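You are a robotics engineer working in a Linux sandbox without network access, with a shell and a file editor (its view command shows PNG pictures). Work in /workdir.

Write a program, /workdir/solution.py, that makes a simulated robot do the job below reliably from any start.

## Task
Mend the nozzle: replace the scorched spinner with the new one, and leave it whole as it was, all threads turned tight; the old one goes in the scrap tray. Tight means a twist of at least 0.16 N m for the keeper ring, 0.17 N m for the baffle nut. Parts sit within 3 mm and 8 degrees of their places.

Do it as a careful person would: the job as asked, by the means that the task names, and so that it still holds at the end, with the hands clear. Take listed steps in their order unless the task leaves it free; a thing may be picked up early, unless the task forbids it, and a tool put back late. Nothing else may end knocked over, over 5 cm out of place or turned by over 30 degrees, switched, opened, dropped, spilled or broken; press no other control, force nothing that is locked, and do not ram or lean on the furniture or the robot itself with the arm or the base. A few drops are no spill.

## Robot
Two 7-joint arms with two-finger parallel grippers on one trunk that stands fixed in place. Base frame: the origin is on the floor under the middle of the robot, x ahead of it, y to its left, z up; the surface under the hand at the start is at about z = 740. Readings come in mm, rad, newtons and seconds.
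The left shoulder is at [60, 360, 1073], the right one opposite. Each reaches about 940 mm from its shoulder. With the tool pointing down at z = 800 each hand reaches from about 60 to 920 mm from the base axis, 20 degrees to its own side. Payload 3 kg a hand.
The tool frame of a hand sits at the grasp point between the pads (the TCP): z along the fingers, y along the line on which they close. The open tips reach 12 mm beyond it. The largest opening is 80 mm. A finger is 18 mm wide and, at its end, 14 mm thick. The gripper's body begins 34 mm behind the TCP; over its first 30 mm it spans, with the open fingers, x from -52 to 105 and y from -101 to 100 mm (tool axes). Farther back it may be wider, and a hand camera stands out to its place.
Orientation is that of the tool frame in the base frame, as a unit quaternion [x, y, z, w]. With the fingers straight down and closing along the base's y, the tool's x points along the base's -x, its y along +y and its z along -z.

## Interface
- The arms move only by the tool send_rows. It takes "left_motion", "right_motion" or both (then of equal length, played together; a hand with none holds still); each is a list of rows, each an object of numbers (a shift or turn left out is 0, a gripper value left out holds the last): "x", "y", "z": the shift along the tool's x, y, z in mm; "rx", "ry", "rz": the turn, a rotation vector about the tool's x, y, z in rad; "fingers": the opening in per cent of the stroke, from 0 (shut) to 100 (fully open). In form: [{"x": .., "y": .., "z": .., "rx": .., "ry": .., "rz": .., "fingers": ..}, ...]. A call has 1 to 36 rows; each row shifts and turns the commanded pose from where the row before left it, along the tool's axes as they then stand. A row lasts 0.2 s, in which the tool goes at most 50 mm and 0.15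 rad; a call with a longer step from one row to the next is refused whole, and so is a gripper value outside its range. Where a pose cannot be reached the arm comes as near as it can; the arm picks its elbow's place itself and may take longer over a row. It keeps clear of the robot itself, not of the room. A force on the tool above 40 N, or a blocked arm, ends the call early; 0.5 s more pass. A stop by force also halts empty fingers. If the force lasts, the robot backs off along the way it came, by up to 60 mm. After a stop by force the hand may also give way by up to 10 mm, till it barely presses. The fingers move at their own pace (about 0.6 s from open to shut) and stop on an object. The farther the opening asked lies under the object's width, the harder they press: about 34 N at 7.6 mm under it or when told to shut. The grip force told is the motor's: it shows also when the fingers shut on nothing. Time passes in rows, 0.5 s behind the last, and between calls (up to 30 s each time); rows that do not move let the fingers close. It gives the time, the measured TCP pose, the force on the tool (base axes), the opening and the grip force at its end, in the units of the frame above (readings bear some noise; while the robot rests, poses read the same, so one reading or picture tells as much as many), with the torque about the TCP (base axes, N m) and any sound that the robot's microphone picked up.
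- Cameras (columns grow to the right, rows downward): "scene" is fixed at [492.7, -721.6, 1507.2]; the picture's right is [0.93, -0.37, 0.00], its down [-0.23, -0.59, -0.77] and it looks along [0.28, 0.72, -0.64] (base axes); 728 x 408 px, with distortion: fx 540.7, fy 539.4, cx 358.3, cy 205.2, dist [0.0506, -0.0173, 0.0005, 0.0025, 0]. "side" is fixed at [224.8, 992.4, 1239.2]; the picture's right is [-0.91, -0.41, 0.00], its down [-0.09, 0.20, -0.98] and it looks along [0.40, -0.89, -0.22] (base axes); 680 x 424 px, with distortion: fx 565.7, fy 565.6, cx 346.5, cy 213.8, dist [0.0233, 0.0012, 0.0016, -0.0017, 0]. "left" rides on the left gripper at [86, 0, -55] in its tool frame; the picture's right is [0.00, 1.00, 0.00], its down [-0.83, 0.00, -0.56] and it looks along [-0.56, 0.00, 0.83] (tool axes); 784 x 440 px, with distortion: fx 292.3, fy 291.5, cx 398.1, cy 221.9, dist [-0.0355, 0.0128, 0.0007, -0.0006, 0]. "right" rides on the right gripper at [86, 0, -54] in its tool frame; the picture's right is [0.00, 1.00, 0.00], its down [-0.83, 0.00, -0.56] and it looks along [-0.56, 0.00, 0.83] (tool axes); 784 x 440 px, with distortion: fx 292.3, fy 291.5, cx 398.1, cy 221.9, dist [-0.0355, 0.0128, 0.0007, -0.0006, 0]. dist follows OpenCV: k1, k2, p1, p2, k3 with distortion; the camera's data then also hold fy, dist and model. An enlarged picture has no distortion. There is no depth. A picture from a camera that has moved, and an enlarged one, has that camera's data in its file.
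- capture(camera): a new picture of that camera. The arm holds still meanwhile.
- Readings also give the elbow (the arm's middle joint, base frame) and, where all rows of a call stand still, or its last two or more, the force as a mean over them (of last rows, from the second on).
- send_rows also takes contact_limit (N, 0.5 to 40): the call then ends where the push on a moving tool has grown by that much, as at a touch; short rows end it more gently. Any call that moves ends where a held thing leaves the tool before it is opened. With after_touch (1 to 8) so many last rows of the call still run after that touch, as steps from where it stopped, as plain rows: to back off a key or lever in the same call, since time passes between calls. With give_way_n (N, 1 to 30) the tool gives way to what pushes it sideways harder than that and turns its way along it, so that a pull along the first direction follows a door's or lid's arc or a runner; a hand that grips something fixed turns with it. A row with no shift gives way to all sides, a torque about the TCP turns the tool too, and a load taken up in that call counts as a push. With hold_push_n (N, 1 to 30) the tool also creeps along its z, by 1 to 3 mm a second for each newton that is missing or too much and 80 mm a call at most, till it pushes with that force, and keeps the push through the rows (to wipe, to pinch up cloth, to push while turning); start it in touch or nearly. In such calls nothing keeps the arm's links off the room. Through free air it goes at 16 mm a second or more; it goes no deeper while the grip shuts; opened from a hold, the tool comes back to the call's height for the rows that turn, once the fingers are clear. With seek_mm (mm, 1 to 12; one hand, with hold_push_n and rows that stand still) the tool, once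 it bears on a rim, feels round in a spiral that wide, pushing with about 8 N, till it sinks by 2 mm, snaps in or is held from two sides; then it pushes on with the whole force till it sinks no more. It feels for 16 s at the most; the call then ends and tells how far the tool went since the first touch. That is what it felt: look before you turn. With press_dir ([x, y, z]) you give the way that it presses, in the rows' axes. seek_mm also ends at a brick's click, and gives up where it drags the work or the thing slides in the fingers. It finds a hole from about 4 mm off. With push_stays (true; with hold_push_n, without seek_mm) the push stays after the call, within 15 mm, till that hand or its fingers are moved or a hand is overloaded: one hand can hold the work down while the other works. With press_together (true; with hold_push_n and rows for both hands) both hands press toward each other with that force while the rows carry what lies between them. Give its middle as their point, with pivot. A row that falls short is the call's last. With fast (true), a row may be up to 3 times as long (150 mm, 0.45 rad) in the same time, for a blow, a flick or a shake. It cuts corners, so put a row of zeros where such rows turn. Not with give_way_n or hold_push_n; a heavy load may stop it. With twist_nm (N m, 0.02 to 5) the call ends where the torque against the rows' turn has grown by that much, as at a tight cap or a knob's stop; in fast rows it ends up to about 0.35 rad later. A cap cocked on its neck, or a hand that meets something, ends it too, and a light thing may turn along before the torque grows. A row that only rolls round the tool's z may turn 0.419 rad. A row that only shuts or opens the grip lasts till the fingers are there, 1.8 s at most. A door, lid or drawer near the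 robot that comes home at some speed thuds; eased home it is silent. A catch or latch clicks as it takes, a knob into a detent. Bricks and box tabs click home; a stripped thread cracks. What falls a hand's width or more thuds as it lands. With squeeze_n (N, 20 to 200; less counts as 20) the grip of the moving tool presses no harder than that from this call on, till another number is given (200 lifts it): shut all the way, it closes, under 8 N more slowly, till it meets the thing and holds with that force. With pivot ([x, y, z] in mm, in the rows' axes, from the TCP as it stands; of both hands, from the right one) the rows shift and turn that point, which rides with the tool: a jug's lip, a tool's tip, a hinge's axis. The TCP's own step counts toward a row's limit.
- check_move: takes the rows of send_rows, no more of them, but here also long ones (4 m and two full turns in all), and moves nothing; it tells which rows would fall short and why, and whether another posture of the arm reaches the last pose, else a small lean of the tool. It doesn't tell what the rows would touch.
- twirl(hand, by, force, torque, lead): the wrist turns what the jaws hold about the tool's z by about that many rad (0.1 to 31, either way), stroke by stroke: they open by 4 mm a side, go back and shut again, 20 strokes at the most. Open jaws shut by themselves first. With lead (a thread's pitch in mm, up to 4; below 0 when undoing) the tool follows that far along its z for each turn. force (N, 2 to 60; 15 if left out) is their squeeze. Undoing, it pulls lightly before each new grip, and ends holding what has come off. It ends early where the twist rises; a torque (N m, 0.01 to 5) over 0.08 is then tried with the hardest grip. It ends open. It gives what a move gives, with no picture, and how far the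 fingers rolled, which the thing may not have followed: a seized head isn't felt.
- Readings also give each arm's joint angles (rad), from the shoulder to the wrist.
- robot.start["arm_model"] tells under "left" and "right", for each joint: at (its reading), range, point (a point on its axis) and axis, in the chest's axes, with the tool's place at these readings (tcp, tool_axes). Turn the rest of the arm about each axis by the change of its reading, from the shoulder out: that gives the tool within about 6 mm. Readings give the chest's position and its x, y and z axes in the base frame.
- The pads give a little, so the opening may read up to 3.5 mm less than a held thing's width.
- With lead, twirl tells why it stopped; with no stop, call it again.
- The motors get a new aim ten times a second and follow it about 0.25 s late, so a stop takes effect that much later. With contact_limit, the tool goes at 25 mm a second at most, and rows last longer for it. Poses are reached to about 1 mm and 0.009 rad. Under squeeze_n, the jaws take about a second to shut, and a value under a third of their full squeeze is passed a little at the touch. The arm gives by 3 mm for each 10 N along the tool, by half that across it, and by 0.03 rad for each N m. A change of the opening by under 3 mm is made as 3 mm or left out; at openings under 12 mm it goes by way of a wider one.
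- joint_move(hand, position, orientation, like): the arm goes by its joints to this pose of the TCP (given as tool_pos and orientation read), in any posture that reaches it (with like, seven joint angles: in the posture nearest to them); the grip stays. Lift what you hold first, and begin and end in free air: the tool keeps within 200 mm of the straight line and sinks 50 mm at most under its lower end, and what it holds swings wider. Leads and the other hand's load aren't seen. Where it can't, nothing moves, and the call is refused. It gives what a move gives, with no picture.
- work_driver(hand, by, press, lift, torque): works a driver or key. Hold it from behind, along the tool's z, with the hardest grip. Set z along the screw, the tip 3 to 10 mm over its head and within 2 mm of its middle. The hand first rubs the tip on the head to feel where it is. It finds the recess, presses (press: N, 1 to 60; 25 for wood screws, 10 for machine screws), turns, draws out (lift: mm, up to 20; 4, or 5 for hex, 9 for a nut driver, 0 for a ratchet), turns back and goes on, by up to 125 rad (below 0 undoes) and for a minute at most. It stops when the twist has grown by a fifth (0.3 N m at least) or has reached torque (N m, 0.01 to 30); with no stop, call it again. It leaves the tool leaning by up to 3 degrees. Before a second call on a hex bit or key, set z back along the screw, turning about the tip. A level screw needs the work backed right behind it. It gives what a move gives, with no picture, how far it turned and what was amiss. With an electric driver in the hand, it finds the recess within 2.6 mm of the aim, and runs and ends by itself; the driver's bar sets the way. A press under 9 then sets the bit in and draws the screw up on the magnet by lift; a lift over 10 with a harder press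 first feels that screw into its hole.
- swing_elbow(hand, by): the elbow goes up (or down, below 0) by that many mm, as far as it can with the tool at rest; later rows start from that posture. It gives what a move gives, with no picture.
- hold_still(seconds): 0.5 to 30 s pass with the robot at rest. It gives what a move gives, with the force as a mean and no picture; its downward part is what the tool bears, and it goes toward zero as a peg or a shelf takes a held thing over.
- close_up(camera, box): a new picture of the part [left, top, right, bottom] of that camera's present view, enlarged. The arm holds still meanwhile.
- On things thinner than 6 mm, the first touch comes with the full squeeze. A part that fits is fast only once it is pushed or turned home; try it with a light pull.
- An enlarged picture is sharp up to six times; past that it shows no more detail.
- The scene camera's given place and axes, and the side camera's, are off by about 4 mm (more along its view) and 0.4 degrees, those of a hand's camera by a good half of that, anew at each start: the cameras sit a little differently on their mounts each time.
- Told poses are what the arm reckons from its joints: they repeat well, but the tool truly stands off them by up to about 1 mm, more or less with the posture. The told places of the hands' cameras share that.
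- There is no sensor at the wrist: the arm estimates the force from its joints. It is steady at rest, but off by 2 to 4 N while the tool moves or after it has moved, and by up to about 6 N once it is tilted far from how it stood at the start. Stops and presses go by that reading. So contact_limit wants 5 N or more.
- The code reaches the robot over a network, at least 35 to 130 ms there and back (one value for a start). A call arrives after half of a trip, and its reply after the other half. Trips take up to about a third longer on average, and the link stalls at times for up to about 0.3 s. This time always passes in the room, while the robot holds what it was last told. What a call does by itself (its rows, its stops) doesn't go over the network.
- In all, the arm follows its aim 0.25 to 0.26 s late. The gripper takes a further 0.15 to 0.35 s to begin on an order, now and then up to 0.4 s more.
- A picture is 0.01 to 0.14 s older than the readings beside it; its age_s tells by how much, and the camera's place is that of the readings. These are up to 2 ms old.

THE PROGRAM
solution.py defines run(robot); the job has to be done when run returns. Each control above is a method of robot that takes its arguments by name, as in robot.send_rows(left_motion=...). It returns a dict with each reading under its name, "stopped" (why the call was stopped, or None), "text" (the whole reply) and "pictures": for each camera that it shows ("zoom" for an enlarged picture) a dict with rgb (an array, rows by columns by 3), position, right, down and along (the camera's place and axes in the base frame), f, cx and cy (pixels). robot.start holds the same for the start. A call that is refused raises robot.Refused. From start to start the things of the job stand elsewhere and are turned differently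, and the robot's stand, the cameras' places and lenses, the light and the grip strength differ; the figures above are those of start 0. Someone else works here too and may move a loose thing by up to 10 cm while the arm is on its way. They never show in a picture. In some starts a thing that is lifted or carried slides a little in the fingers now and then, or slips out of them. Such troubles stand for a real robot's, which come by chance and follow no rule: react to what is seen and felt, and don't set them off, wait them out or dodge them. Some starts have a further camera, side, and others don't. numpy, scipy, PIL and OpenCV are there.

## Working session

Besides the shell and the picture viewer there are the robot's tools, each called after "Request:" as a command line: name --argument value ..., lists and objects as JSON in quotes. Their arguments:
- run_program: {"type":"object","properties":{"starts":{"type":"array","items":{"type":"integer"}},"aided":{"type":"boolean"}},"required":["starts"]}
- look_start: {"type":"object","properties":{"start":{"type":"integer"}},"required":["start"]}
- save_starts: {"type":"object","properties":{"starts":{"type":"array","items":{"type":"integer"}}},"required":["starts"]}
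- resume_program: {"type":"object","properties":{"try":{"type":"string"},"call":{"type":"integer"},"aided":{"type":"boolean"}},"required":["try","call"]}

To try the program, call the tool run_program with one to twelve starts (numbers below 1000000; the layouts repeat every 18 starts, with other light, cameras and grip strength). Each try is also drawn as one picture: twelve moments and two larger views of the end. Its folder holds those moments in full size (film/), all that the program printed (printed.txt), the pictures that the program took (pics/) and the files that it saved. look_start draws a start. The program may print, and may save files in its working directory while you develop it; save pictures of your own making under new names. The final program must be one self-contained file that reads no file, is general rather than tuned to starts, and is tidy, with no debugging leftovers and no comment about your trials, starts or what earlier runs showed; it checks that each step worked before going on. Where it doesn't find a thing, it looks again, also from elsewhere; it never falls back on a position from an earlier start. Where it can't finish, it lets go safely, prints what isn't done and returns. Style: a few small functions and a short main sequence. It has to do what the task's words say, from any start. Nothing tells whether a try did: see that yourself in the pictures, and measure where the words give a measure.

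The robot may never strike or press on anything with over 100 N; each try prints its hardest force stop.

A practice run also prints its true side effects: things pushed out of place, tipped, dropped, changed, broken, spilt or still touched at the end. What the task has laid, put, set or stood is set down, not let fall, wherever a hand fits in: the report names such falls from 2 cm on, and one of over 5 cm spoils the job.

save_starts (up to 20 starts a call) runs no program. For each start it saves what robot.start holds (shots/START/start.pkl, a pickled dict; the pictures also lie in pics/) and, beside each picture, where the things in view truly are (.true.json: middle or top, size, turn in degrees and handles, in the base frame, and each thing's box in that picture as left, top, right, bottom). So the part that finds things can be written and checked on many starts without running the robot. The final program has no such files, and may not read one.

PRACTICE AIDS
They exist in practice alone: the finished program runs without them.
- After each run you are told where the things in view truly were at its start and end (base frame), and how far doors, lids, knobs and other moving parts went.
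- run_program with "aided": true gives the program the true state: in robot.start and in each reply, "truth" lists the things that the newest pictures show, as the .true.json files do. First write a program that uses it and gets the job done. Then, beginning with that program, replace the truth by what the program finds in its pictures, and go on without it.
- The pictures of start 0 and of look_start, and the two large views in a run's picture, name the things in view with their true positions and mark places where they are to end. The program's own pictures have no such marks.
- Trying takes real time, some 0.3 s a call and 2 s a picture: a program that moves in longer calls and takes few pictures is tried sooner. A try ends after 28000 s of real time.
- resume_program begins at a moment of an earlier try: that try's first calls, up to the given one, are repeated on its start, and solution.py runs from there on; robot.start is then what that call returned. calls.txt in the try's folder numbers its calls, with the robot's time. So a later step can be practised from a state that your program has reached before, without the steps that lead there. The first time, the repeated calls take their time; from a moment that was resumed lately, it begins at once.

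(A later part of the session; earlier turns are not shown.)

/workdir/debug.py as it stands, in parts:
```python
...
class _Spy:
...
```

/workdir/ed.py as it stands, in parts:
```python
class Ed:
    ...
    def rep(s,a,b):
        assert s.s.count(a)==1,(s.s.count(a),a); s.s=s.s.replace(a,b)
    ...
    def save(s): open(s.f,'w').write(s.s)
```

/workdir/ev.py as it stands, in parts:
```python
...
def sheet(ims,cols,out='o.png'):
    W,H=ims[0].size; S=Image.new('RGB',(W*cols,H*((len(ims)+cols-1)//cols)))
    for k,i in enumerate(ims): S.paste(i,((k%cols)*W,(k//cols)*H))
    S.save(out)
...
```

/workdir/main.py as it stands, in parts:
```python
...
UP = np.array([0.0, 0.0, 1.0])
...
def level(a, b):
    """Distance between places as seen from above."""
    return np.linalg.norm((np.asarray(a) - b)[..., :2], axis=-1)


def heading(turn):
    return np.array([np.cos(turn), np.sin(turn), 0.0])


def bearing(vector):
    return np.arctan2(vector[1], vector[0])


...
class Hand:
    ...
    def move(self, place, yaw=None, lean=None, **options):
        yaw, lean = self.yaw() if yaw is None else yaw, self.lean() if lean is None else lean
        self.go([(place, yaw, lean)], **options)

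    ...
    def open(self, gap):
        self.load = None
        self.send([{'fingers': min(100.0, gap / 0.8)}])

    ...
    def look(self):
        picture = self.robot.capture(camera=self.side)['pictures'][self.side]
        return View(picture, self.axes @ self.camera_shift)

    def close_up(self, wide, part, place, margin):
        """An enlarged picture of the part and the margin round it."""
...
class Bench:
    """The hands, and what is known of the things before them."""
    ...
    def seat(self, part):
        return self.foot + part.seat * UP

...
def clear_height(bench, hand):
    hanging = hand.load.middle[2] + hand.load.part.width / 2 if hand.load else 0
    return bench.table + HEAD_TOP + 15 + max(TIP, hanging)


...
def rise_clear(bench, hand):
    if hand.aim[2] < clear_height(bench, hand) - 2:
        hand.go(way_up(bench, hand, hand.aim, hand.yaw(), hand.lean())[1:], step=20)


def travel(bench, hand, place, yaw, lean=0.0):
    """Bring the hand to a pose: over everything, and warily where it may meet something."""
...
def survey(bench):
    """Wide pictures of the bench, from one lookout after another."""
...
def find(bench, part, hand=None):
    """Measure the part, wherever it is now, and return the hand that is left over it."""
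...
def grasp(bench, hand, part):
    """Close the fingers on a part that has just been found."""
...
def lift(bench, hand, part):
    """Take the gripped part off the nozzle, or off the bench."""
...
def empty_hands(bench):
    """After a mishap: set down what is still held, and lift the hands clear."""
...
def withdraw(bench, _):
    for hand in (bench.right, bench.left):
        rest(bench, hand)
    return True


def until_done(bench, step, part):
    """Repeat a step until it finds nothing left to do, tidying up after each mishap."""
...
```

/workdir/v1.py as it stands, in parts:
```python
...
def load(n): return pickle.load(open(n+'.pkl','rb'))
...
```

```bash
cd /workdir && cat debug.py; echo ------; cat show.sh; echo -----; cat ed.py; echo -----; cat ev.py; echo ----; cat fv.py; echo ----; cat h1.py; echo ----; cat h3.py; echo; ls
```

```text
# ======================= development logging only =======================
import pickle as _pk, sys as _sys, time as _time
np.set_printoptions(suppress=True, precision=2, linewidth=200)
class _Spy:
    def __init__(s, r): s._r=r; s.start=r.start; s.Refused=r.Refused; s.truth={}; s.n=0; s.t=0; s.last=r.start
    def __getattr__(s, name):
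        def call(**k):
            rep=getattr(s._r,name)(**k); s.n+=1
            T=rep.get('truth'); T=T.get('things') if isinstance(T,dict) else T
            if T is not None and name in('capture','close_up'): s.truth={t['name']:t for t in T}
            if name=='check_move':
                if 'short' in rep['text']: print('      check:',rep['text'][:130])
                return rep
            s.t=rep.get('time',s.t); s.last=rep
            if name in('capture','close_up'): return rep
            h=k.get('hand') or ('left' if 'left_motion' in k else 'right')
            R=Rotation.from_quat(rep[h+'_orientation']).as_matrix()
            x=' / '.join(l for l in rep['text'].split('\n') if not l.startswith(('left_','right_','chest','time','right joints','left joints')))
            x=x.replace("the force on the tool changed by as much as was asked; the commanded pose now lies on the row's line, as far along as the tool got",'touch')
            o={a:(len(b) if 'motion' in a else b) for a,b in k.items() if a!='hand'}
            print('    #%d %.0fs %s'%(s.n,s.t,name[:5]),*['%s=%s'%(a[:5],b) for a,b in o.items()],rep[h+'_tool_pos'],'yaw %.2f lean %.2f'%(np.arctan2(-R[0,1],R[1,1]),np.arcsin(R[2,0])),'F',rep[h+'_ft_force'],'gap',rep[h+'_finger_gap'],('>> '+x) if x else '')
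            return rep
        return call
_fit=fit; _N=[0]; _ctx=[None,None]
def fit(views,part,guess,reach,axis=UP):
    score,place=_fit(views,part,guess,reach,axis); who=_sys._getframe(1).f_code.co_name
    if who in('<listcomp>','best_pose'): who=_sys._getframe(2+(who=='<listcomp>')).f_code.co_name
    name=part.name; t=_spy.truth.get({'new spinner':'spinner'}.get(name,name))
    new=not _ctx[0] is views[-1]; _ctx[0]=views[-1]; _N[0]+=new
    tr=None if t is None else np.array(t['centre'])-part.middle(axis)
    if new: print('  FIT%d'%_N[0],who,name,place,'score %.2f'%score,'d_guess',place-guess,'' if t is None else 'err %s tilt %s yaw %s'%(place-tr,t['tilt'],t['yaw']))
    elif score>0.4: print('      alt',axis,place,'score %.2f'%score,'' if t is None else 'err %s'%(place-tr))
    if SAVE and new: _pk.dump(dict(views=[(v.camera,v.eye) for v in views],guess=guess,reach=reach,place=place,score=score,name=name,who=who,truth=t),open('fit%03d.pkl'%_N[0],'wb'))
    return score,place
def _trace(f):
    def g(bench,*a,**k):
        print('%s%s'%('' if f.__name__ in('take_off','scrap','put_on','find_nozzle','locate') else ' ',f.__name__),*[x.name for x in a if isinstance(x,Part)],'#%d'%_spy.n)
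        r=f(bench,*a,**k)
        if f.__name__=='find_nozzle': print(' NOZZLE',bench.foot,'handle',np.degrees(bench.handle),'shift',bench.right.camera_shift,'tray',bench.tray)
        if f.__name__=='choose': print('  plan',r)
        return r
    g.__name__=f.__name__; return g
for _n in 'locate take_off scrap put_on find_nozzle search grasp lift park insert tighten press_home empty_hands choose'.split(): globals()[_n]=_trace(globals()[_n])
_is=is_scorched
def is_scorched(view,table,part,place,axis):
    ring=replace(part, top=((22, 7, ALL),), under=((22, 12, ALL),)); c=np.median(tint(view,table,next(ring.edges(place[None], axis, view.eye)))[0], 0); print('  COLOUR',part.name,c,'brown %.2f'%(c[0]-c[2]-c[1]))
    return _is(view,table,part,place,axis)
_run=run; SAVE=True
def run(robot):
    global _spy
    _spy=_Spy(robot); t0=_time.time(); _run(_spy); print('END sim %.0f s, real %.0f s, cpu %.0f'%(_spy.t,_time.time()-t0,_time.process_time()))
------
#!/bin/bash
# brief log of a run
for d in "$@"; do echo "=== $d"; cut -c1-250 runs/$d*/printed.txt | sed -e 's/send_ //' -e 's/ lean -\?0.0[01]//' | grep -E "^[a-zA-Z]|NOZZLE|heard|left the|seek|reach|empty|search [a-z ]*#|40 N|blocked" | grep -v "heard: \(pop\|snap\)$" | tr '\n' ';' | sed -e 's/take_off /-/g; s/put_on /+/g; s/rubber //g; s/baffle //g; s/ ring//g; s/  */ /g'; echo; done
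-----
class Ed:
    def __init__(s,f='main.py'): s.f=f; s.s=open(f).read()
    def rep(s,a,b):
        assert s.s.count(a)==1,(s.s.count(a),a); s.s=s.s.replace(a,b)
    def between(s,a,b,new):
        i=s.s.index(a); j=s.s.index(b,i) if b else len(s.s); s.s=s.s[:i]+new+s.s[j:]
    def save(s): open(s.f,'w').write(s.s)
-----
import pickle,glob,sys,numpy as np,cv2
from PIL import Image, ImageDraw
import importlib, main as M
np.set_printoptions(suppress=True,precision=2,linewidth=200)
UP=M.UP
def mk(ce):
    v=M.View(ce[0],0); v.eye=ce[1]; return v
PARTS={p.name:p for p in M.make_parts()}
def pose(view,part,guess,reach):
    axes=[UP,-UP,M.lying_axis(view,part,guess,reach)]
    return [(*M.fit([view],part,guess,reach,a),a) for a in axes]
def draw(view,part,place,axis,text='',w=520,crop=None):
    im=Image.fromarray(view.camera['rgb']).resize((1568,880),Image.LANCZOS); d=ImageDraw.Draw(im)
    allp=[]
    for pts in part.edges(np.array([place]),axis,view.eye):
        for x,y in (view.project(pts)[0]+0.5)*2: d.ellipse([x-2,y-2,x+2,y+2],fill=(0,255,0)); allp.append((x,y))
    allp=np.array(allp); c=(allp.min(0)+allp.max(0))/2; h=np.ptp(allp,axis=0).max()*0.62
    im=im.crop([int(c[0]-h),int(c[1]-h),int(c[0]+h),int(c[1]+h)]).resize((w,w),Image.LANCZOS); ImageDraw.Draw(im).text((3,3),text,fill=(255,255,0)); return im
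def sheet(ims,cols,out='o.png'):
    W,H=ims[0].size; S=Image.new('RGB',(W*cols,H*((len(ims)+cols-1)//cols)))
    for k,i in enumerate(ims): S.paste(i,((k%cols)*W,(k//cols)*H))
    S.save(out)
def tn(n): return {'new spinner':'spinner'}.get(n,n)
def cases(run,fits=(),sv='*'):
    for n in fits:
        d=pickle.load(open('runs/%s/fit%03d.pkl'%(run,n),'rb')); yield 'f%d'%n,mk(d['views'][0]),PARTS[d['name']],d['truth']
    for f in sorted(glob.glob('runs/%s/sv_%s.pkl'%(run,sv))):
        d=pickle.load(open(f,'rb'))
        for n,z in d['zoom'].items(): yield f[-9:-4],mk(z),PARTS[n],d['truth'][tn(n)]

if __name__=='__main__':
    ims=[]
    for tag,v,p,t in [*cases('019_start9',range(6,11)),*cases('022_start9',range(1,5))]:
        g=np.array([*t['centre'][:2],740.3]); r=pose(v,p,g+[3,-2,0],(12,12,0)); s,pl,a=max(r,key=lambda x:x[0])
        print(tag,'%-14s'%p.name,'tilt',t['tilt'],'scores',np.array([x[0] for x in r]),'axis',a,'err',(pl-g)[:2],'dist %.0f'%np.linalg.norm(v.eye-g))
        ims.append(draw(v,p,pl,a,'%s %.2f'%(tag,s),w=224))
    sheet(ims[:28],7)
----
import pickle,sys,glob,numpy as np
from PIL import Image, ImageDraw
def sheet(files,out,cols=4,w=392):
    ims=[]
    for f in files:
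        d=pickle.load(open(f,'rb')); im=Image.fromarray(d['views'][-1][0]['rgb']).resize((w,int(w*440/784)),Image.LANCZOS)
        ImageDraw.Draw(im).text((3,3),'%s %s %s %.2f'%(f[-10:-4],d['who'],d['name'],d['score']),fill=(255,255,0)); ims.append(im)
    H=ims[0].height; M=Image.new('RGB',(w*cols,H*((len(ims)+cols-1)//cols)))
    for k,i in enumerate(ims): M.paste(i,((k%cols)*w,(k//cols)*H))
    M.save(out)
if __name__=='__main__':
    r=sys.argv[1]; sheet(['runs/%s/fit%03d.pkl'%(r,int(n)) for n in sys.argv[3:]],'o.png',int(sys.argv[2]),1568//int(sys.argv[2]))
----

def setup9(robot):
    global _spy
    _spy=_Spy(robot); b=Bench(_spy)
    b.foot=np.array([659.7,-189.7,740.3]); b.table=740.3; b.handle=np.radians(250); b.right.camera_shift=np.array([-0.05,2.65,-0.15]); b.tray=(np.array([812.96,45.59,744.]),2.05)
    for p,xy in zip(b.parts,[(515.8,-314.9),(629.3,-2.1),(628.5,-389.9),(531.8,0.3),(821.8,50.3),(567,-103)]): p.at=np.array([*xy,740.3])
    b.old.at[2]=744.3
    return b
def tr(name):
    return _spy.truth.get({'new spinner':'spinner'}.get(name,name))
def survey_save(b,tag):
    for k,w in enumerate(survey(b)):
        T=dict(_spy.truth); z={}
        for p in b.parts:
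            t=T.get({'new spinner':'spinner'}.get(p.name,p.name))
            if t and p is not b.old and t['tilt']>20:
                g=np.array([*t['centre'][:2],b.table]); v=b.right.close_up(w,p,g,(12,12,0)); z[p.name]=(v.camera,v.eye)
        _pk.dump(dict(wide=(w.camera,w.eye),zoom=z,truth=T),open('sv_%s%d.pkl'%(tag,k),'wb'))
def tip(b,p,fake_axis=None):
    """tip by about 80 degrees, whatever its pose; the pose is then read from the truth"""
    h=b.right; keep=p.axis
    inspect(b,h,p); p.axis=keep
    if fake_axis is not None: p.axis=fake_axis
    grasp(b,h,p); lift(b,h,p); park(b,h)
    h.move(h.aim-60*h.aim_axes[:,2]); h.look(); t=tr(p.name); print('TIPPED',p.name,t,p.axis)
    if t: p.at=np.array([*t['centre'][:2],b.table])
def run(robot):
    b=setup9(robot); use(b,b.right)
    for _ in zip(range(3),survey(b)): pass
    for p in (b.bumper,b.keeper,b.nut,b.new,b.disc):
        try: tip(b,p,-UP)
        except Mishap as m: print('MISHAP',m); empty_hands(b)
    survey_save(b,'side')
    for p in (b.bumper,b.keeper,b.nut,b.new,b.disc):
        try: inspect(b,b.right,p)
        except Mishap as m: print('MISHAP',m); empty_hands(b)
----
def run(robot):
    b=setup9(robot)
    for p in (b.bumper,b.keeper,b.nut,b.new,b.disc): p.at=None
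    for _ in survey(b): pass
    for p in (b.new,b.bumper,b.keeper,b.nut,b.disc):
        print('FOUND',search(b,p,b.table),p.name,p.at,p.axis,tr(p.name))
    for p in (b.new,b.keeper,b.disc,b.nut,b.bumper):
        print('DONE',until_done(b,put_on,p))
    withdraw(b,None)

base.py
cal0.pkl
debug.py
e1.py
e10.py
e11.py
e2.py
e3.py
e4.py
e5.py
e6.py
e7.py
e8.py
e9.py
ed.py
ev.py
fv.py
h1.py
h2.py
h3.py
h4.py
main.py
main_v1.py
main_v2.py
mont.py
o.png
o24.png
o29.png
pics
runs
shots
show.sh
solution.py
start0
t1.py
t10.py
t11.py
t12.py
t13.py
t14.py
t2.py
t3.py
t4.py
t5.py
t6.py
t7.py
t8.py
t9.py
v1.py
vis0.py
```

```bash
cd /workdir && python3 - <<'E'
from ed import Ed
e=Ed('debug.py')
e.rep("np.set_printoptions(suppress=True, precision=2, linewidth=200)\n","""np.set_printoptions(suppress=True, precision=2, linewidth=200)
_log=open('log.txt','w'); _print=print
def print(*a,**k):
    _print(*a,file=_log,flush=True)
    s=' '.join(map(str,a))
    if s.startswith(('Not done','END','RESULT')) or _sys._getframe(1).f_code.co_name=='until_done': _print(s[:110])
""")
e.save()
E
sed -i 's#/printed.txt#/log.txt#' show.sh
grep -n "keeper" runs/027_start107/printed.txt | cut -c1-220 | head -30; python3 fv.py 027_start107 2 82 83 84 85
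```

```text
119:take_off keeper ring #99
122:  FIT11 inspect keeper ring [759.95 -40.7  890.45] score 0.84 d_guess [-0.25  0.   -7.35] err [-0.05 -0.7   0.95] tilt 0 yaw -20.0
123: grasp keeper ring #103
128: lift keeper ring #107
134:keeper ring: it slipped out of the fingers
136:take_off keeper ring #112
137: search keeper ring #112
139:  FIT12 search keeper ring [943.     7.15 740.5 ] score 0.26 d_guess [3.   5.15 0.  ] err [ 180.     49.15 -156.  ] tilt 25 yaw 49.0
141:  FIT13 search keeper ring [ 697.  -245.   740.5] score 0.26 d_guess [-5.  3.  0.] err [ -66. -203. -156.] tilt 25 yaw 49.0
143:  FIT14 search keeper ring [805.   32.4 740.5] score 0.26 d_guess [-1.   2.4  0. ] err [  42.    74.4 -156. ] tilt 25 yaw 49.0
145:  FIT15 search keeper ring [870.15 212.   740.5 ] score 0.32 d_guess [2.15 2.   0.  ] err [ 107.15  254.   -156.  ] tilt 25 yaw 49.0
147:  FIT16 search keeper ring [752.25 210.4  740.5 ] score 0.32 d_guess [2.25 2.4  0.  ] err [ -10.75  252.4  -156.  ] tilt 25 yaw 49.0
149:  FIT17 inspect keeper ring [759.8  -40.15 897.65] score 0.24 d_guess [-0.4   0.55 -0.15] err [-3.2   1.85  1.15] tilt 25 yaw 49.0
150: search keeper ring #130
152:  FIT18 search keeper ring [789.65 149.45 740.5 ] score 0.30 d_guess [-2.35  1.45  0.  ] err [  26.65  191.45 -156.  ] tilt 25 yaw 49.0
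154:  FIT19 search keeper ring [ 701.45 -250.6   740.5 ] score 0.25 d_guess [ 1.45 -0.6   0.  ] err [ -61.55 -208.6  -156.  ] tilt 25 yaw 49.0
156:  FIT20 search keeper ring [ 693.75 -185.4   740.5 ] score 0.30 d_guess [-2.25  0.6   0.  ] err [ -69.25 -143.4  -156.  ] tilt 25 yaw 49.0
159:  FIT21 search keeper ring [748.45 207.7  740.5 ] score 0.31 d_guess [-3.55 -0.3   0.  ] err [ -14.55  249.7  -156.  ] tilt 25 yaw 49.0
161:  FIT22 inspect keeper ring [760.3  -40.15 897.05] score 0.27 d_guess [ 0.1   0.55 -0.75] err [-2.7   1.85  0.55] tilt 25 yaw 49.0
162: search keeper ring #147
164:  FIT23 search keeper ring [871.75 209.6  740.5 ] score 0.27 d_guess [1.75 1.6  0.  ] err [ 108.75  251.6  -156.  ] tilt 25 yaw 49.0
166:  FIT24 search keeper ring [ 766.6 -139.6  740.5] score 0.28 d_guess [-1.4 -1.6  0. ] err [   3.6  -97.6 -156. ] tilt 25 yaw 49.0
170:  FIT25 search keeper ring [748.35 207.55 740.5 ] score 0.30 d_guess [-1.65 -0.45  0.  ] err [ -14.65  249.55 -156.  ] tilt 25 yaw 49.0
171:keeper ring: it is nowhere to be seen
173:take_off keeper ring #160
175:  FIT26 inspect keeper ring [759.95 -40.15 897.3 ] score 0.25 d_guess [-0.25  0.55 -0.5 ] err [-3.05  1.85  0.8 ] tilt 25 yaw 49.0
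176: search keeper ring #163
178:  FIT27 search keeper ring [872.15 209.8  740.5 ] score 0.29 d_guess [ 0.15 -0.2   0.  ] err [ 109.15  251.8  -156.  ] tilt 25 yaw 49.0
180:  FIT28 search keeper ring [ 767.   -139.85  740.5 ] score 0.27 d_guess [-1.   -1.85  0.  ] err [   4.    -97.85 -156.  ] tilt 25 yaw 49.0
182:  FIT29 search keeper ring [ 694.   -185.25  740.5 ] score 0.26 d_guess [-8.    6.75  0.  ] err [ -69.   -143.25 -156.  ] tilt 25 yaw 49.0
```

View /workdir/o.png

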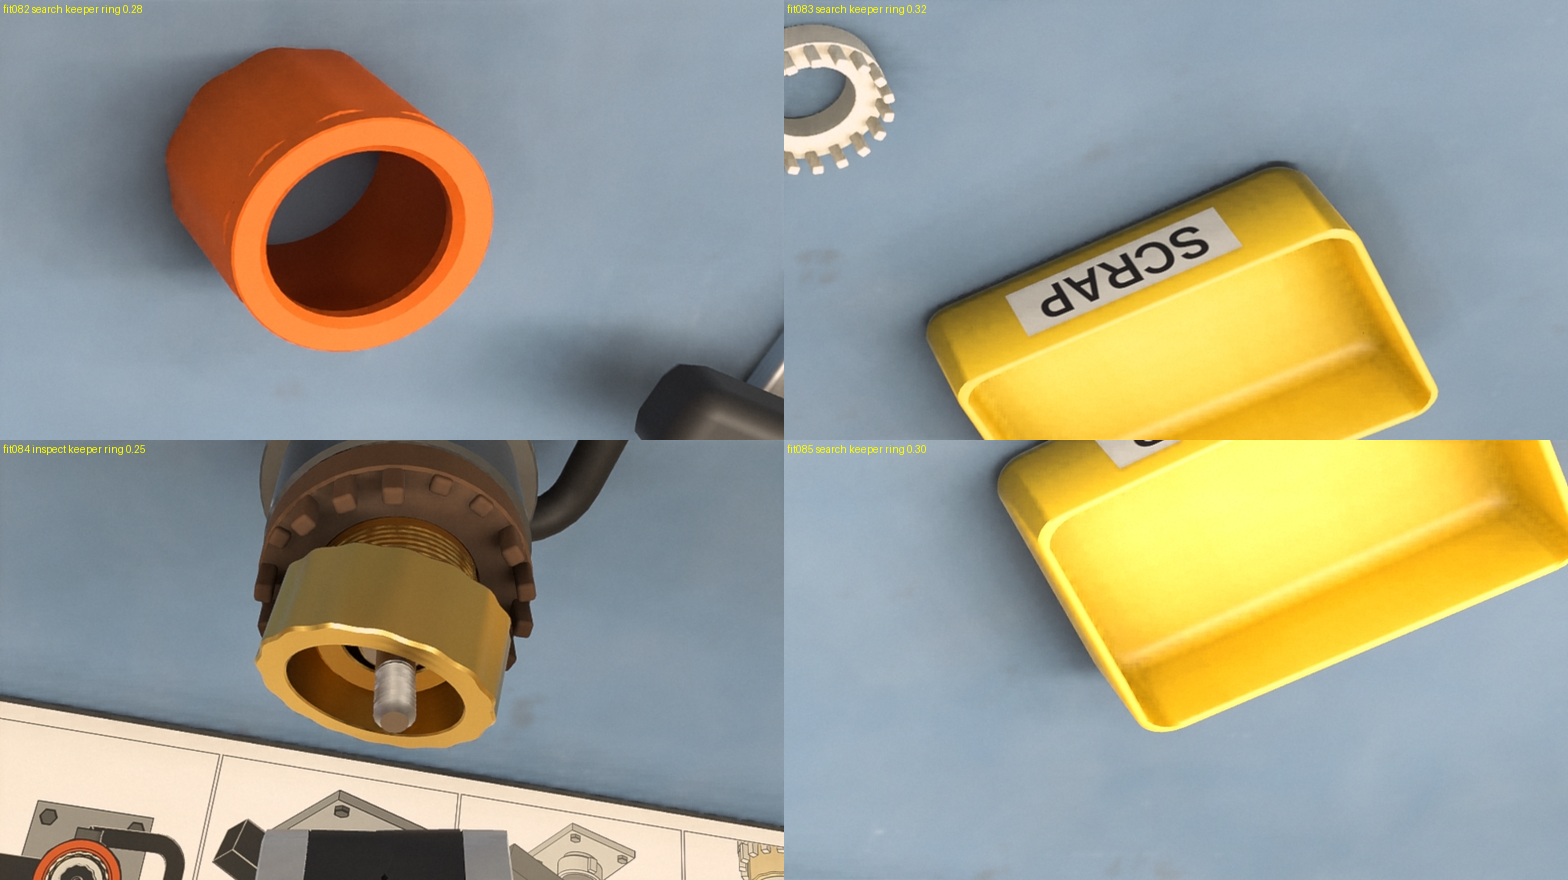

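```bash
cd /workdir && for d in runs/027_start*; do grep -E "NOZZLE" $d/printed.txt | cut -c1-40 | tr '\n' ' '; echo $d; grep -B2 -A0 "slipped out" $d/printed.txt | grep -v "^--" | cut -c1-150; done 2>&1 | grep -v "^$" | head -70; cat runs/027_start103/../027_start103/printed.txt | grep -E "FIT.*keeper" | tail -3 | cut -c1-200
```

```text
 NOZZLE [ 660.1 -139.5  740.7] handle 24 runs/027_start100
 NOZZLE [760.1 -89.8 740.7] handle 250.0 runs/027_start101
 NOZZLE [660.  -39.7 740.4] handle 250.0 runs/027_start102
 NOZZLE [660.  -89.6 740.1] handle 248.0 runs/027_start103
    #68 271s send_ right=25 [513.5, 31.0, 961.0] yaw 0.76 lean 0.00 F [-0.7, 0.2, -1.3] gap 23.6 
    #69 272s send_ right=36 conta=10 [513.8, 31.9, 933.2] yaw 0.76 lean 0.00 F [-1.0, -0.4, 0.7] gap 7.2 >> heard: thud / stopped in row 6 (right hand
baffle nut: it slipped out of the fingers
    #202 594s send_ right=10 [485.5, -156.9, 973.4] yaw 0.15 lean -0.00 F [-0.8, -0.3, -2.3] gap 36.9 
    #203 595s send_ right=5 [617.6, -106.9, 972.3] yaw 0.04 lean 0.01 F [-3.0, -0.2, -0.3] gap 0.0 >> heard: thud / stopped in row 4 (right hand): the
keeper ring: it slipped out of the fingers
 NOZZLE [710.2 -90.2 740.3] handle 248.0 runs/027_start104
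 NOZZLE [ 660.  -189.6  740.4] handle 25 runs/027_start105
 NOZZLE [709.9 -89.6 740.2] handle 248.0 runs/027_start106
 NOZZLE [760.2 -40.7 740.5] handle 250.0 runs/027_start107
    #88 308s send_ right=5 [585.1, -111.3, 966.9] yaw 0.30 lean 0.01 F [0.8, 1.3, -1.6] gap 33.6 
    #89 311s send_ right=36 conta=10 [585.7, -111.3, 905.1] yaw 0.30 lean -0.00 F [-0.1, 1.5, 0.1] gap 23.7 >> heard: thud / stopped in row 13 (right 
baffle disc: it slipped out of the fingers
    #111 435s twirl force=30 by=-9.602995431778368 lead=-1.5 [759.6, -40.1, 921.1] yaw -2.27 lean -0.00 F [-0.5, 0.8, -2.0] gap 37.1 >> fingers rolled
    #112 438s send_ right=11 conta=30 [760.2, -40.2, 972.9] yaw -2.27 lean -0.00 F [-0.4, 1.1, -0.9] gap 21.1 >> stopped in row 11 (right hand): the h
keeper ring: it slipped out of the fingers
 NOZZLE [ 759.9 -189.6  740. ] handle 25 runs/027_start108
  plan (array([ 652.  , -346.  ,  754.65]), np.float64(-1.1102230246251565e-15), 0.0)
    #77 294s send_ right=28 [651.8, -345.0, 961.9] yaw -0.00 lean 0.00 F [2.1, 2.4, -2.2] gap 12.2 >> heard: thud / stopped in row 28 (right hand): th
baffle nut: it slipped out of the fingers
    #96 322s send_ right=5 [590.5, -103.9, 967.0] yaw 0.30 lean -0.00 F [0.6, 0.6, -2.3] gap 33.6 
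    #97 325s send_ right=36 conta=10 [591.0, -103.5, 886.4] yaw 0.30 lean -0.00 F [-1.0, -0.5, -1.1] gap 0.0 >> heard: thud / stopped in row 17 (right
baffle disc: it slipped out of the fingers
 NOZZLE [660.4 -40.7 740.3] handle 250.0 runs/027_start109
    #68 280s send_ right=30 [661.2, -264.0, 961.6] yaw 0.16 lean 0.00 F [0.0, -0.5, 0.4] gap 23.4 
    #69 284s send_ right=36 conta=10 [661.6, -263.9, 884.8] yaw 0.15 lean 0.01 F [0.3, -0.3, 0.5] gap 13.6 >> heard: thud / stopped in row 16 (right h
baffle nut: it slipped out of the fingers
 NOZZLE [ 660. -140.  740.] handle 250.0 runs/027_start110
 NOZZLE [ 759.3 -138.6  740.1] handle 24 runs/027_start111
 insert baffle nut #266
    #267 784s send_ right=10 [569.8, -122.0, 885.9] yaw 0.45 lean -0.00 F [-0.1, -0.3, 0.2] gap 0.0 >> stopped in row 6 (right hand): the held thing l
baffle nut: it slipped out of the fingers
  FIT21 search keeper ring [742.6  84.6 740.1] score 0.57 d_guess [0.6 0.6 0. ] err [140.6 222.6 -11.4] tilt 90 yaw 174.0
  FIT22 search keeper ring [682.35 -53.7  740.1 ] score 0.43 d_guess [ 0.35 -1.7   0.  ] err [ 80.35  84.3  -11.4 ] tilt 90 yaw 174.0
  FIT23 search keeper ring [ 610.65 -137.4   740.1 ] score 0.28 d_guess [10.65  0.6   0.  ] err [  8.65   0.6  -11.4 ] tilt 90 yaw 174.0
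```

```bash
cd /workdir && ls runs/027_start103 | grep -v "^fit" ; ls runs/027_start103/pics | wc -l; ls runs/027_start103/pics | tail -5; python3 -c "
import json,glob
f=sorted(glob.glob('shots/*/pics/*right*.true.json'))[0]; print(f); d=json.load(open(f)); T=d.get('things',d) if isinstance(d,dict) else d
for t in T: print({k:v for k,v in t.items() if k!='box'})
"
```

```text
calls.txt
film
film.png
pics
printed.txt
solution.py
110
241_right.png
242_zoom.json
242_zoom.png
243_zoom.json
243_zoom.png
shots/0/pics/000_right.true.json
{'name': 'spinner', 'centre': [686.0, -49.0, 748.0], 'size': [47.0, 47.0, 16.0], 'yaw': -42.0, 'tilt': 0, 'foot_top_z': [740.0, 756.0]}
{'name': 'baffle disc', 'centre': [760.0, -190.0, 909.0], 'size': [35.0, 35.0, 8.0], 'yaw': -20.0, 'tilt': 0, 'foot_top_z': [905.0, 913.0]}
{'name': 'keeper ring', 'centre': [760.0, -190.0, 897.0], 'size': [38.0, 38.0, 15.0], 'yaw': -20.0, 'tilt': 0, 'foot_top_z': [889.0, 905.0]}
{'name': 'baffle nut', 'centre': [760.0, -190.0, 919.0], 'size': [25.0, 25.0, 12.0], 'yaw': -20.0, 'tilt': 0, 'foot_top_z': [913.0, 925.0]}
{'name': 'rubber bumper', 'centre': [760.0, -190.0, 883.0], 'size': [59.0, 59.0, 54.0], 'yaw': -20.0, 'tilt': 0, 'foot_top_z': [856.0, 910.0]}
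{'name': 'scrap', 'top': [828.0, -35.0, 744.0], 'size': [124.0, 94.0], 'yaw': 116.0}
```

```bash
cd /workdir && cat > h5.py <<'E'

def tn(n): return {'new spinner':'spinner'}.get(n,n)
def shoot(b,tag,p=None):
    out=[]
    for k,w in enumerate(survey(b)):
        T=dict(_spy.truth); z=None; t=p and T.get(tn(p.name))
        if t:
            g=np.array([*t['centre'][:2],t['foot_top_z'][0]]); v=b.right.close_up(w,p,g,(12,12,0)); z=(v.camera,v.eye)
        out.append(dict(wide=(w.camera,w.eye),zoom=z,truth=T))
    t=next((o['truth'][tn(p.name)] for o in out if tn(p.name) in o['truth']),None) if p else None
    near=[]
    if t:
        g=np.array([*t['centre'][:2],t['foot_top_z'][0]]); h=b.right
        if level(g,h.shoulder)<800:
            try:
                if g[2]>840: travel(b,h,b.seat(p)+(p.height+55)*UP,0.0); w=h.look(); v=h.close_up(w,p,g,(8,8,12)); near.append((v.camera,v.eye))
                else:
                    for yaw in (0.0, float(np.clip((bearing(b.foot-g)+1.5)%(2*np.pi)-1.5,-1.5,3.6))):
                        travel(b,h,np.array([*g[:2],clear_height(b,h)]),yaw); w=h.look(); v=h.close_up(w,p,g,(14,14,0)); near.append((v.camera,v.eye))
            except Mishap as m: print('   near',m); rise_clear(b,h)
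    _pk.dump(dict(views=out,near=near,t=t,name=p and p.name,foot=b.foot,handle=b.handle,table=b.table,tray=b.tray,at={q.name:(q.at,q.axis) for q in b.parts}),open('drop_%s.pkl'%tag,'wb'))
    return t
def run(robot):
    global _spy,SAVE
    SAVE=False; _spy=_Spy(robot); b=Bench(_spy); h=b.right
    rng=np.random.default_rng(int(abs(robot.start['right_tool_pos'][0])*10+abs(robot.start['left_tool_pos'][1])*1000))
    until_done(b,find_nozzle,b.nut); until_done(b,locate,b.new); shoot(b,'ref')
    for i,p in enumerate(b.parts[:5]):
        try:
            find(b,p); grasp(b,h,p); lift(b,h,p)
            r=rng.choice([0,0,4,8,12,18,25,35,45,60]); a=rng.uniform(1.2,5.1)
            goal=np.array([*b.foot[:2],h.aim[2]])+r*heading(a)-(h.aim_axes@h.load.middle)*[1,1,0]
            h.move(goal,rng.uniform(-1,1)); h.open(p.width+12 if p is not b.bumper else 80); p.at=None
            h.move(h.aim+30*UP)
        except Mishap as m: print('RESULT mishap',m); empty_hands(b); r=a=-1
        t=shoot(b,str(i),p)
        if not t: print('RESULT',p.name,'lost'); continue
        d=Rotation.from_euler('z',-b.handle).apply(np.array(t['centre'])-b.foot)
        print('RESULT',p.name[-6:],'r%d'%r,'->',d.round(0),'tilt',t['tilt'])
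        p.at=np.array([*t['centre'][:2],t['foot_top_z'][0]])
        if p.at[2]>840:
            if t['tilt']>8 or not until_done(b,take_off,p): break
    withdraw(b,None)
E
cat main.py debug.py h5.py > solution.py
```

```text
(no output)
```

Request:
run_program --starts '[0,1,2,3,4,5,6,7,8,9,10,11]' --aided true

```text
start 0: the program ran to its end; ended at 532 s after 220 calls; force stops 0; side effects: fn keeper on the floor; picture: runs/028_start0/film.png
truly, at the start (base frame, mm): spinner middle [686.0, -49.0, 748.0], turned -42.0 degrees; baffle disc middle [760.0, -190.0, 909.0], turned -20.0 degrees; keeper ring middle [760.0, -190.0, 897.0], turned -20.0 degrees; baffle nut middle [760.0, -190.0, 919.0], turned -20.0 degrees; rubber bumper middle [760.0, -190.0, 883.0], turned -20.0 degrees; scrap top [828.0, -35.0, 744.0], turned 116.0 degrees
truly, at the end (base frame, mm): spinner middle [686.0, -49.0, 748.0], turned -42.0 degrees; baffle disc middle [833.0, -478.0, 744.0], turned 34.0 degrees; keeper ring middle [56.0, -330.0, 19.0], turned 107.0 degrees; baffle nut middle [641.0, -129.0, 746.0], turned 131.0 degrees; rubber bumper middle [907.0, -551.0, 770.0], turned 25.0 degrees; scorched spinner middle [658.0, -350.0, 748.0], turned -1.0 degrees; scrap top [828.0, -35.0, 744.0], turned 116.0 degrees
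RESULT bumper r18 -> [280. 272.  30.] tilt 90
RESULT le nut r8 -> [ -12. -133.    6.] tilt 180
RESULT e disc r8 -> [240. 176.   4.] tilt 0
RESULT r ring r35 -> [ 272. -311.   19.] tilt 90
RESULT pinner r0 -> [  0.   0. 148.] tilt 0

start 1: the program ran to its end; ended at 612 s after 232 calls; force stops 0; side effects: none; picture: runs/028_start1/film.png
truly, at the start (base frame, mm): spinner middle [618.0, -155.0, 748.0], turned 56.0 degrees; baffle disc middle [660.0, -40.0, 909.0], turned -20.0 degrees; keeper ring middle [660.0, -40.0, 897.0], turned -20.0 degrees; baffle nut middle [660.0, -40.0, 919.0], turned -20.0 degrees; rubber bumper middle [660.0, -40.0, 883.0], turned -20.0 degrees; scrap top [549.0, 99.0, 744.0], turned -51.0 degrees; scrap tray middle [549.0, 99.0, 755.0], turned -51.0 degrees
truly, at the end (base frame, mm): spinner middle [615.0, -156.0, 748.0], turned 56.0 degrees; baffle disc middle [607.0, -166.0, 760.0], turned -12.0 degrees; keeper ring middle [472.0, -39.0, 748.0], turned -110.0 degrees; baffle nut middle [679.0, -110.0, 753.0], turned 35.0 degrees; rubber bumper middle [477.0, -569.0, 767.0], turned 5.0 degrees; scorched spinner middle [656.0, -46.0, 903.0], turned -37.0 degrees; scrap top [549.0, 99.0, 744.0], turned -51.0 degrees
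RESULT bumper r60 -> [559.  28.  27.] tilt 0
RESULT le nut r8 -> [58. 44. 13.] tilt 90
RESULT e disc r45 -> [136.  -2.  20.] tilt 178
RESULT r ring r0 -> [ -0.  -0. 162.] tilt 0
RESULT pinner r12 -> [  7.  -2. 163.] tilt 41

start 2: the program ran to its end; ended at 502 s after 188 calls; force stops 0; side effects: fn nut on the floor; picture: runs/028_start2/film.png
truly, at the start (base frame, mm): spinner middle [653.0, -28.0, 748.0], turned -59.0 degrees; baffle disc middle [660.0, -140.0, 909.0], turned -20.0 degrees; keeper ring middle [660.0, -140.0, 897.0], turned -20.0 degrees; baffle nut middle [660.0, -140.0, 919.0], turned -20.0 degrees; rubber bumper middle [660.0, -140.0, 883.0], turned -20.0 degrees; scrap top [788.0, 103.0, 744.0], turned -65.0 degrees; scrap tray middle [788.0, 103.0, 755.0], turned -65.0 degrees
truly, at the end (base frame, mm): spinner middle [653.0, -28.0, 748.0], turned -59.0 degrees; baffle disc middle [597.0, -185.0, 744.0], turned -51.0 degrees; keeper ring middle [657.0, -138.0, 904.0], turned -73.0 degrees; baffle nut middle [-4692.0, 1656.0, 13.0], turned -15.0 degrees; rubber bumper middle [636.0, -328.0, 767.0], turned -95.0 degrees; scorched spinner middle [660.0, -140.0, 888.0], turned -19.0 degrees; scrap top [788.0, 103.0, 744.0], turned -65.0 degrees
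RESULT bumper r0 -> [  0.   0. 144.] tilt 0
RESULT le nut r12 -> [  -81. -2015.  -727.] tilt 90
RESULT e disc r35 -> [ 66. -41.   4.] tilt 0
RESULT r ring r12 -> [ -0.  -3. 164.] tilt 24

start 3: the program ran to its end; ended at 656 s after 267 calls; force stops 0; side effects: none; picture: runs/028_start3/film.png
truly, at the start (base frame, mm): spinner middle [651.0, 12.0, 748.0], turned 10.0 degrees; baffle disc middle [760.0, -140.0, 909.0], turned -20.0 degrees; keeper ring middle [760.0, -140.0, 897.0], turned -20.0 degrees; baffle nut middle [760.0, -140.0, 919.0], turned -20.0 degrees; rubber bumper middle [760.0, -140.0, 883.0], turned -20.0 degrees; scrap top [802.0, 82.0, 744.0], turned 155.0 degrees
truly, at the end (base frame, mm): spinner middle [651.0, 12.0, 748.0], turned 10.0 degrees; baffle disc middle [674.0, -71.0, 744.0], turned -114.0 degrees; keeper ring middle [571.0, -113.0, 748.0], turned 78.0 degrees; baffle nut middle [755.0, -330.0, 746.0], turned -63.0 degrees; rubber bumper middle [608.0, -253.0, 767.0], turned 13.0 degrees; scorched spinner middle [753.0, -140.0, 903.0], turned 27.0 degrees; scrap top [802.0, 82.0, 744.0], turned 155.0 degrees
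RESULT bumper r8 -> [ -0.  -0. 143.] tilt 0
RESULT le nut r0 -> [ -0.  -0. 184.] tilt 0
RESULT e disc r25 -> [ -32. -106.    3.] tilt 0
RESULT r ring r0 -> [ -0.  -0. 161.] tilt 0
RESULT pinner r4 -> [  3.  -7. 162.] tilt 41

start 4: the program ran to its end; ended at 495 s after 185 calls; force stops 0; side effects: fn nut on the floor; picture: runs/028_start4/film.png
truly, at the start (base frame, mm): spinner middle [712.0, -22.0, 748.0], turned -113.0 degrees; baffle disc middle [660.0, -140.0, 909.0], turned -20.0 degrees; keeper ring middle [660.0, -140.0, 897.0], turned -20.0 degrees; baffle nut middle [660.0, -140.0, 919.0], turned -20.0 degrees; rubber bumper middle [660.0, -140.0, 883.0], turned -20.0 degrees; scrap top [721.0, 114.0, 744.0], turned -103.0 degrees; scrap tray middle [721.0, 114.0, 755.0], turned -103.0 degrees
truly, at the end (base frame, mm): spinner middle [712.0, -22.0, 748.0], turned -113.0 degrees; baffle disc middle [518.0, -14.0, 744.0], turned 21.0 degrees; keeper ring middle [651.0, -144.0, 914.0], turned -153.0 degrees; baffle nut middle [-7210.0, 663.0, 13.0], turned 164.0 degrees; rubber bumper middle [671.0, -347.0, 770.0], turned -160.0 degrees; scorched spinner middle [660.0, -140.0, 888.0], turned -20.0 degrees; scrap top [721.0, 114.0, 744.0], turned -103.0 degrees
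RESULT bumper r25 -> [188.  88.  30.] tilt 90
RESULT le nut r8 -> [ 1678. -2370.  -725.] tilt 90
RESULT e disc r0 -> [ -1.  -1. 169.] tilt 0
RESULT r ring r12 -> [  7.  -7. 174.] tilt 51

start 5: the program ran to its end; ended at 667 s after 256 calls; force stops 0; side effects: fn nut on the floor; picture: runs/028_start5/film.png
truly, at the start (base frame, mm): spinner middle [743.0, -38.0, 748.0], turned -11.0 degrees; baffle disc middle [710.0, -140.0, 909.0], turned -20.0 degrees; keeper ring middle [710.0, -140.0, 897.0], turned -20.0 degrees; baffle nut middle [710.0, -140.0, 919.0], turned -20.0 degrees; rubber bumper middle [710.0, -140.0, 883.0], turned -20.0 degrees; scrap top [575.0, 9.0, 744.0], turned 135.0 degrees
truly, at the end (base frame, mm): spinner middle [743.0, -38.0, 748.0], turned -11.0 degrees; baffle disc middle [552.0, -142.0, 744.0], turned -161.0 degrees; keeper ring middle [596.0, -291.0, 748.0], turned -66.0 degrees; baffle nut middle [920.0, 746.0, 13.0], turned -87.0 degrees; rubber bumper middle [493.0, -169.0, 767.0], turned 2.0 degrees; scorched spinner middle [707.0, -330.0, 748.0], turned -76.0 degrees; scrap top [575.0, 9.0, 744.0], turned 135.0 degrees
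RESULT bumper r35 -> [ 108. -190.   27.] tilt 0
RESULT le nut r8 -> [-646.  -37.   13.] tilt 90
RESULT e disc r0 -> [  0.   0. 169.] tilt 0
baffle disc: it slipped out of the fingers
RESULT r ring r8 -> [  0.   0. 162.] tilt 0
RESULT pinner r0 -> [ -1.  -0. 148.] tilt 0

start 6: the program ran to its end; ended at 617 s after 250 calls; force stops 0; side effects: fn nut on the floor; fn worn was dropped, not set down; picture: runs/028_start6/film.png
truly, at the start (base frame, mm): spinner middle [547.0, 13.0, 748.0], turned 163.0 degrees; baffle disc middle [760.0, -90.0, 909.0], turned -20.0 degrees; keeper ring middle [760.0, -90.0, 897.0], turned -20.0 degrees; baffle nut middle [760.0, -90.0, 919.0], turned -20.0 degrees; rubber bumper middle [760.0, -90.0, 883.0], turned -20.0 degrees; scrap top [746.0, 65.0, 744.0], turned -100.0 degrees
truly, at the end (base frame, mm): spinner middle [547.0, 13.0, 748.0], turned 163.0 degrees; baffle disc middle [755.0, -151.0, 744.0], turned 73.0 degrees; keeper ring middle [825.0, -184.0, 748.0], turned -9.0 degrees; baffle nut middle [1216.0, -793.0, 6.0], turned 100.0 degrees; rubber bumper middle [711.0, -274.0, 767.0], turned 27.0 degrees; scorched spinner middle [734.0, 91.0, 752.0], turned -24.0 degrees; scrap top [746.0, 65.0, 744.0], turned -100.0 degrees
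RESULT bumper r8 -> [ -0.  -0. 144.] tilt 0
RESULT le nut r12 -> [ 219.  319. -726.] tilt 109
RESULT e disc r8 -> [59. 16.  4.] tilt 0
RESULT r ring r60 -> [66. 93.  8.] tilt 0
RESULT pinner r18 -> [-161.  -86.   12.] tilt 0

start 7: the program ran to its end; ended at 624 s after 220 calls; force stops 0; side effects: fn nut on the floor; fn bumper on the floor; picture: runs/028_start7/film.png
truly, at the start (base frame, mm): spinner middle [694.0, -162.0, 748.0], turned 35.0 degrees; baffle disc middle [760.0, -90.0, 909.0], turned -20.0 degrees; keeper ring middle [760.0, -90.0, 897.0], turned -20.0 degrees; baffle nut middle [760.0, -90.0, 919.0], turned -20.0 degrees; rubber bumper middle [760.0, -90.0, 883.0], turned -20.0 degrees; scrap top [596.0, 117.0, 744.0], turned 18.0 degrees; scrap tray middle [596.0, 117.0, 755.0], turned 18.0 degrees
truly, at the end (base frame, mm): spinner middle [694.0, -162.0, 748.0], turned 35.0 degrees; baffle disc middle [663.0, -69.0, 744.0], turned -57.0 degrees; keeper ring middle [576.0, -137.0, 748.0], turned -21.0 degrees; baffle nut middle [-3611.0, -4401.0, 13.0], turned 44.0 degrees; rubber bumper middle [694.0, -2157.0, 30.0], turned -36.0 degrees; scorched spinner middle [765.0, -84.0, 903.0], turned 20.0 degrees; scrap top [596.0, 117.0, 744.0], turned 18.0 degrees
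RESULT bumper r60 -> [1569. -760. -710.] tilt 90
RESULT le nut r25 -> [2067. -857. -727.] tilt 90
RESULT e disc r8 -> [ 17. -98.   4.] tilt 0
RESULT r ring r8 -> [  0.  -0. 162.] tilt 0
RESULT pinner r12 -> [ -7.   2. 163.] tilt 41

start 8: the program ran to its end; ended at 82 s after 68 calls; force stops 0; side effects: none; picture: runs/028_start8/film.png
truly, at the start (base frame, mm): spinner middle [473.0, 128.0, 748.0], turned 109.0 degrees; baffle disc middle [660.0, 10.0, 909.0], turned -20.0 degrees; keeper ring middle [660.0, 10.0, 897.0], turned -20.0 degrees; baffle nut middle [660.0, 10.0, 919.0], turned -20.0 degrees; rubber bumper middle [660.0, 10.0, 883.0], turned -20.0 degrees; scrap top [717.0, 167.0, 744.0], turned -170.0 degrees
truly, at the end (base frame, mm): spinner middle [473.0, 128.0, 748.0], turned 109.0 degrees; baffle disc middle [660.0, 10.0, 909.0], turned -20.0 degrees; keeper ring middle [660.0, 10.0, 897.0], turned -20.0 degrees; baffle nut middle [660.0, 10.0, 919.0], turned -20.0 degrees; rubber bumper middle [650.0, 23.0, 923.0], turned -13.0 degrees; scorched spinner middle [661.0, 10.0, 888.0], turned -17.0 degrees; scrap top [717.0, 167.0, 744.0], turned -170.0 degrees
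RESULT bumper r12 -> [ -8. -13. 183.] tilt 34

start 9: the program ran to its end; ended at 78 s after 68 calls; force stops 0; side effects: none; picture: runs/028_start9/film.png
truly, at the start (base frame, mm): spinner middle [567.0, -103.0, 748.0], turned 20.0 degrees; baffle disc middle [660.0, -190.0, 909.0], turned -20.0 degrees; keeper ring middle [660.0, -190.0, 897.0], turned -20.0 degrees; baffle nut middle [660.0, -190.0, 919.0], turned -20.0 degrees; rubber bumper middle [660.0, -190.0, 883.0], turned -20.0 degrees; scrap top [814.0, 48.0, 744.0], turned -63.0 degrees; scrap tray middle [814.0, 48.0, 755.0], turned -63.0 degrees
truly, at the end (base frame, mm): spinner middle [567.0, -103.0, 748.0], turned 20.0 degrees; baffle disc middle [660.0, -190.0, 909.0], turned -20.0 degrees; keeper ring middle [660.0, -190.0, 897.0], turned -20.0 degrees; baffle nut middle [660.0, -190.0, 919.0], turned -20.0 degrees; rubber bumper middle [652.0, -186.0, 913.0], turned -44.0 degrees; scorched spinner middle [661.0, -190.0, 888.0], turned -20.0 degrees; scrap top [814.0, 48.0, 744.0], turned -63.0 degrees
RESULT bumper r4 -> [ -1.  -9. 173.] tilt 20

start 10: the program ran to its end; ended at 549 s after 219 calls; force stops 0; side effects: fn keeper on the floor; picture: runs/028_start10/film.png
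truly, at the start (base frame, mm): spinner middle [548.0, -133.0, 748.0], turned -115.0 degrees; baffle disc middle [660.0, -140.0, 909.0], turned -20.0 degrees; keeper ring middle [660.0, -140.0, 897.0], turned -20.0 degrees; baffle nut middle [660.0, -140.0, 919.0], turned -20.0 degrees; rubber bumper middle [660.0, -140.0, 883.0], turned -20.0 degrees; scrap top [707.0, 92.0, 744.0], turned -107.0 degrees; scrap tray middle [707.0, 92.0, 755.0], turned -107.0 degrees
truly, at the end (base frame, mm): spinner middle [548.0, -133.0, 748.0], turned -115.0 degrees; baffle disc middle [600.0, -55.0, 744.0], turned 157.0 degrees; keeper ring middle [-1091.0, 1921.0, 19.0], turned -70.0 degrees; baffle nut middle [684.0, -212.0, 746.0], turned 144.0 degrees; rubber bumper middle [630.0, -328.0, 767.0], turned -13.0 degrees; scorched spinner middle [661.0, -133.0, 903.0], turned -24.0 degrees; scrap top [707.0, 92.0, 744.0], turned -107.0 degrees
RESULT bumper r0 -> [ -0.  -0. 143.] tilt 0
RESULT le nut r4 -> [56. 51.  6.] tilt 0
RESULT e disc r35 -> [-53. -90.   4.] tilt 180
RESULT r ring r35 -> [ -234. -1512.  -713.] tilt 89
RESULT pinner r8 -> [ -7.  -2. 163.] tilt 41

start 11: the program ran to its end; ended at 85 s after 68 calls; force stops 0; side effects: none; picture: runs/028_start11/film.png
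truly, at the start (base frame, mm): spinner middle [774.0, -218.0, 748.0], turned -48.0 degrees; baffle disc middle [760.0, -90.0, 909.0], turned -20.0 degrees; keeper ring middle [760.0, -90.0, 897.0], turned -20.0 degrees; baffle nut middle [760.0, -90.0, 919.0], turned -20.0 degrees; rubber bumper middle [760.0, -90.0, 883.0], turned -20.0 degrees; scrap top [752.0, 150.0, 744.0], turned -57.0 degrees
truly, at the end (base frame, mm): spinner middle [774.0, -218.0, 748.0], turned -48.0 degrees; baffle disc middle [760.0, -90.0, 909.0], turned -20.0 degrees; keeper ring middle [760.0, -90.0, 897.0], turned -20.0 degrees; baffle nut middle [760.0, -90.0, 919.0], turned -20.0 degrees; rubber bumper middle [752.0, -87.0, 913.0], turned -6.0 degrees; scorched spinner middle [760.0, -89.0, 888.0], turned -16.0 degrees; scrap top [752.0, 150.0, 744.0], turned -57.0 degrees
RESULT bumper r4 -> [  1.  -9. 171.] tilt 19
```

```bash
cd /workdir && cat > dv.py <<'E'
from ev import *
import os
def drops(run='028'):
    for d in sorted(glob.glob('runs/%s_start*'%run),key=lambda s:int(s.split('start')[1])):
        ref=pickle.load(open(d+'/drop_ref.pkl','rb'))
        for f in sorted(glob.glob(d+'/drop_[0-9].pkl')):
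            D=pickle.load(open(f,'rb')); D['tag']='s%s.%s'%(d.split('start')[1],f[-5]); D['ref']=ref
            if D['t'] and D['t']['centre'][2]>700: yield D
if __name__=='__main__':
    ims=[]
    for D in drops():
        t=D['t']
        if t['centre'][2]>840 and t['tilt']>3 or t['centre'][2]<840 and M.level(t['centre'],D['foot'])<85:
            for z in D['near'][:1]:
                im=Image.fromarray(z[0]['rgb']).crop((132,0,652,440)).resize((312,264),Image.LANCZOS); ImageDraw.Draw(im).text((3,3),'%s %s tilt %s'%(D['tag'],D['name'],t['tilt']),fill=(255,255,0)); ims.append(im)
    sheet(ims,5)
E
python3 dv.py
```

```text
(no output)
```

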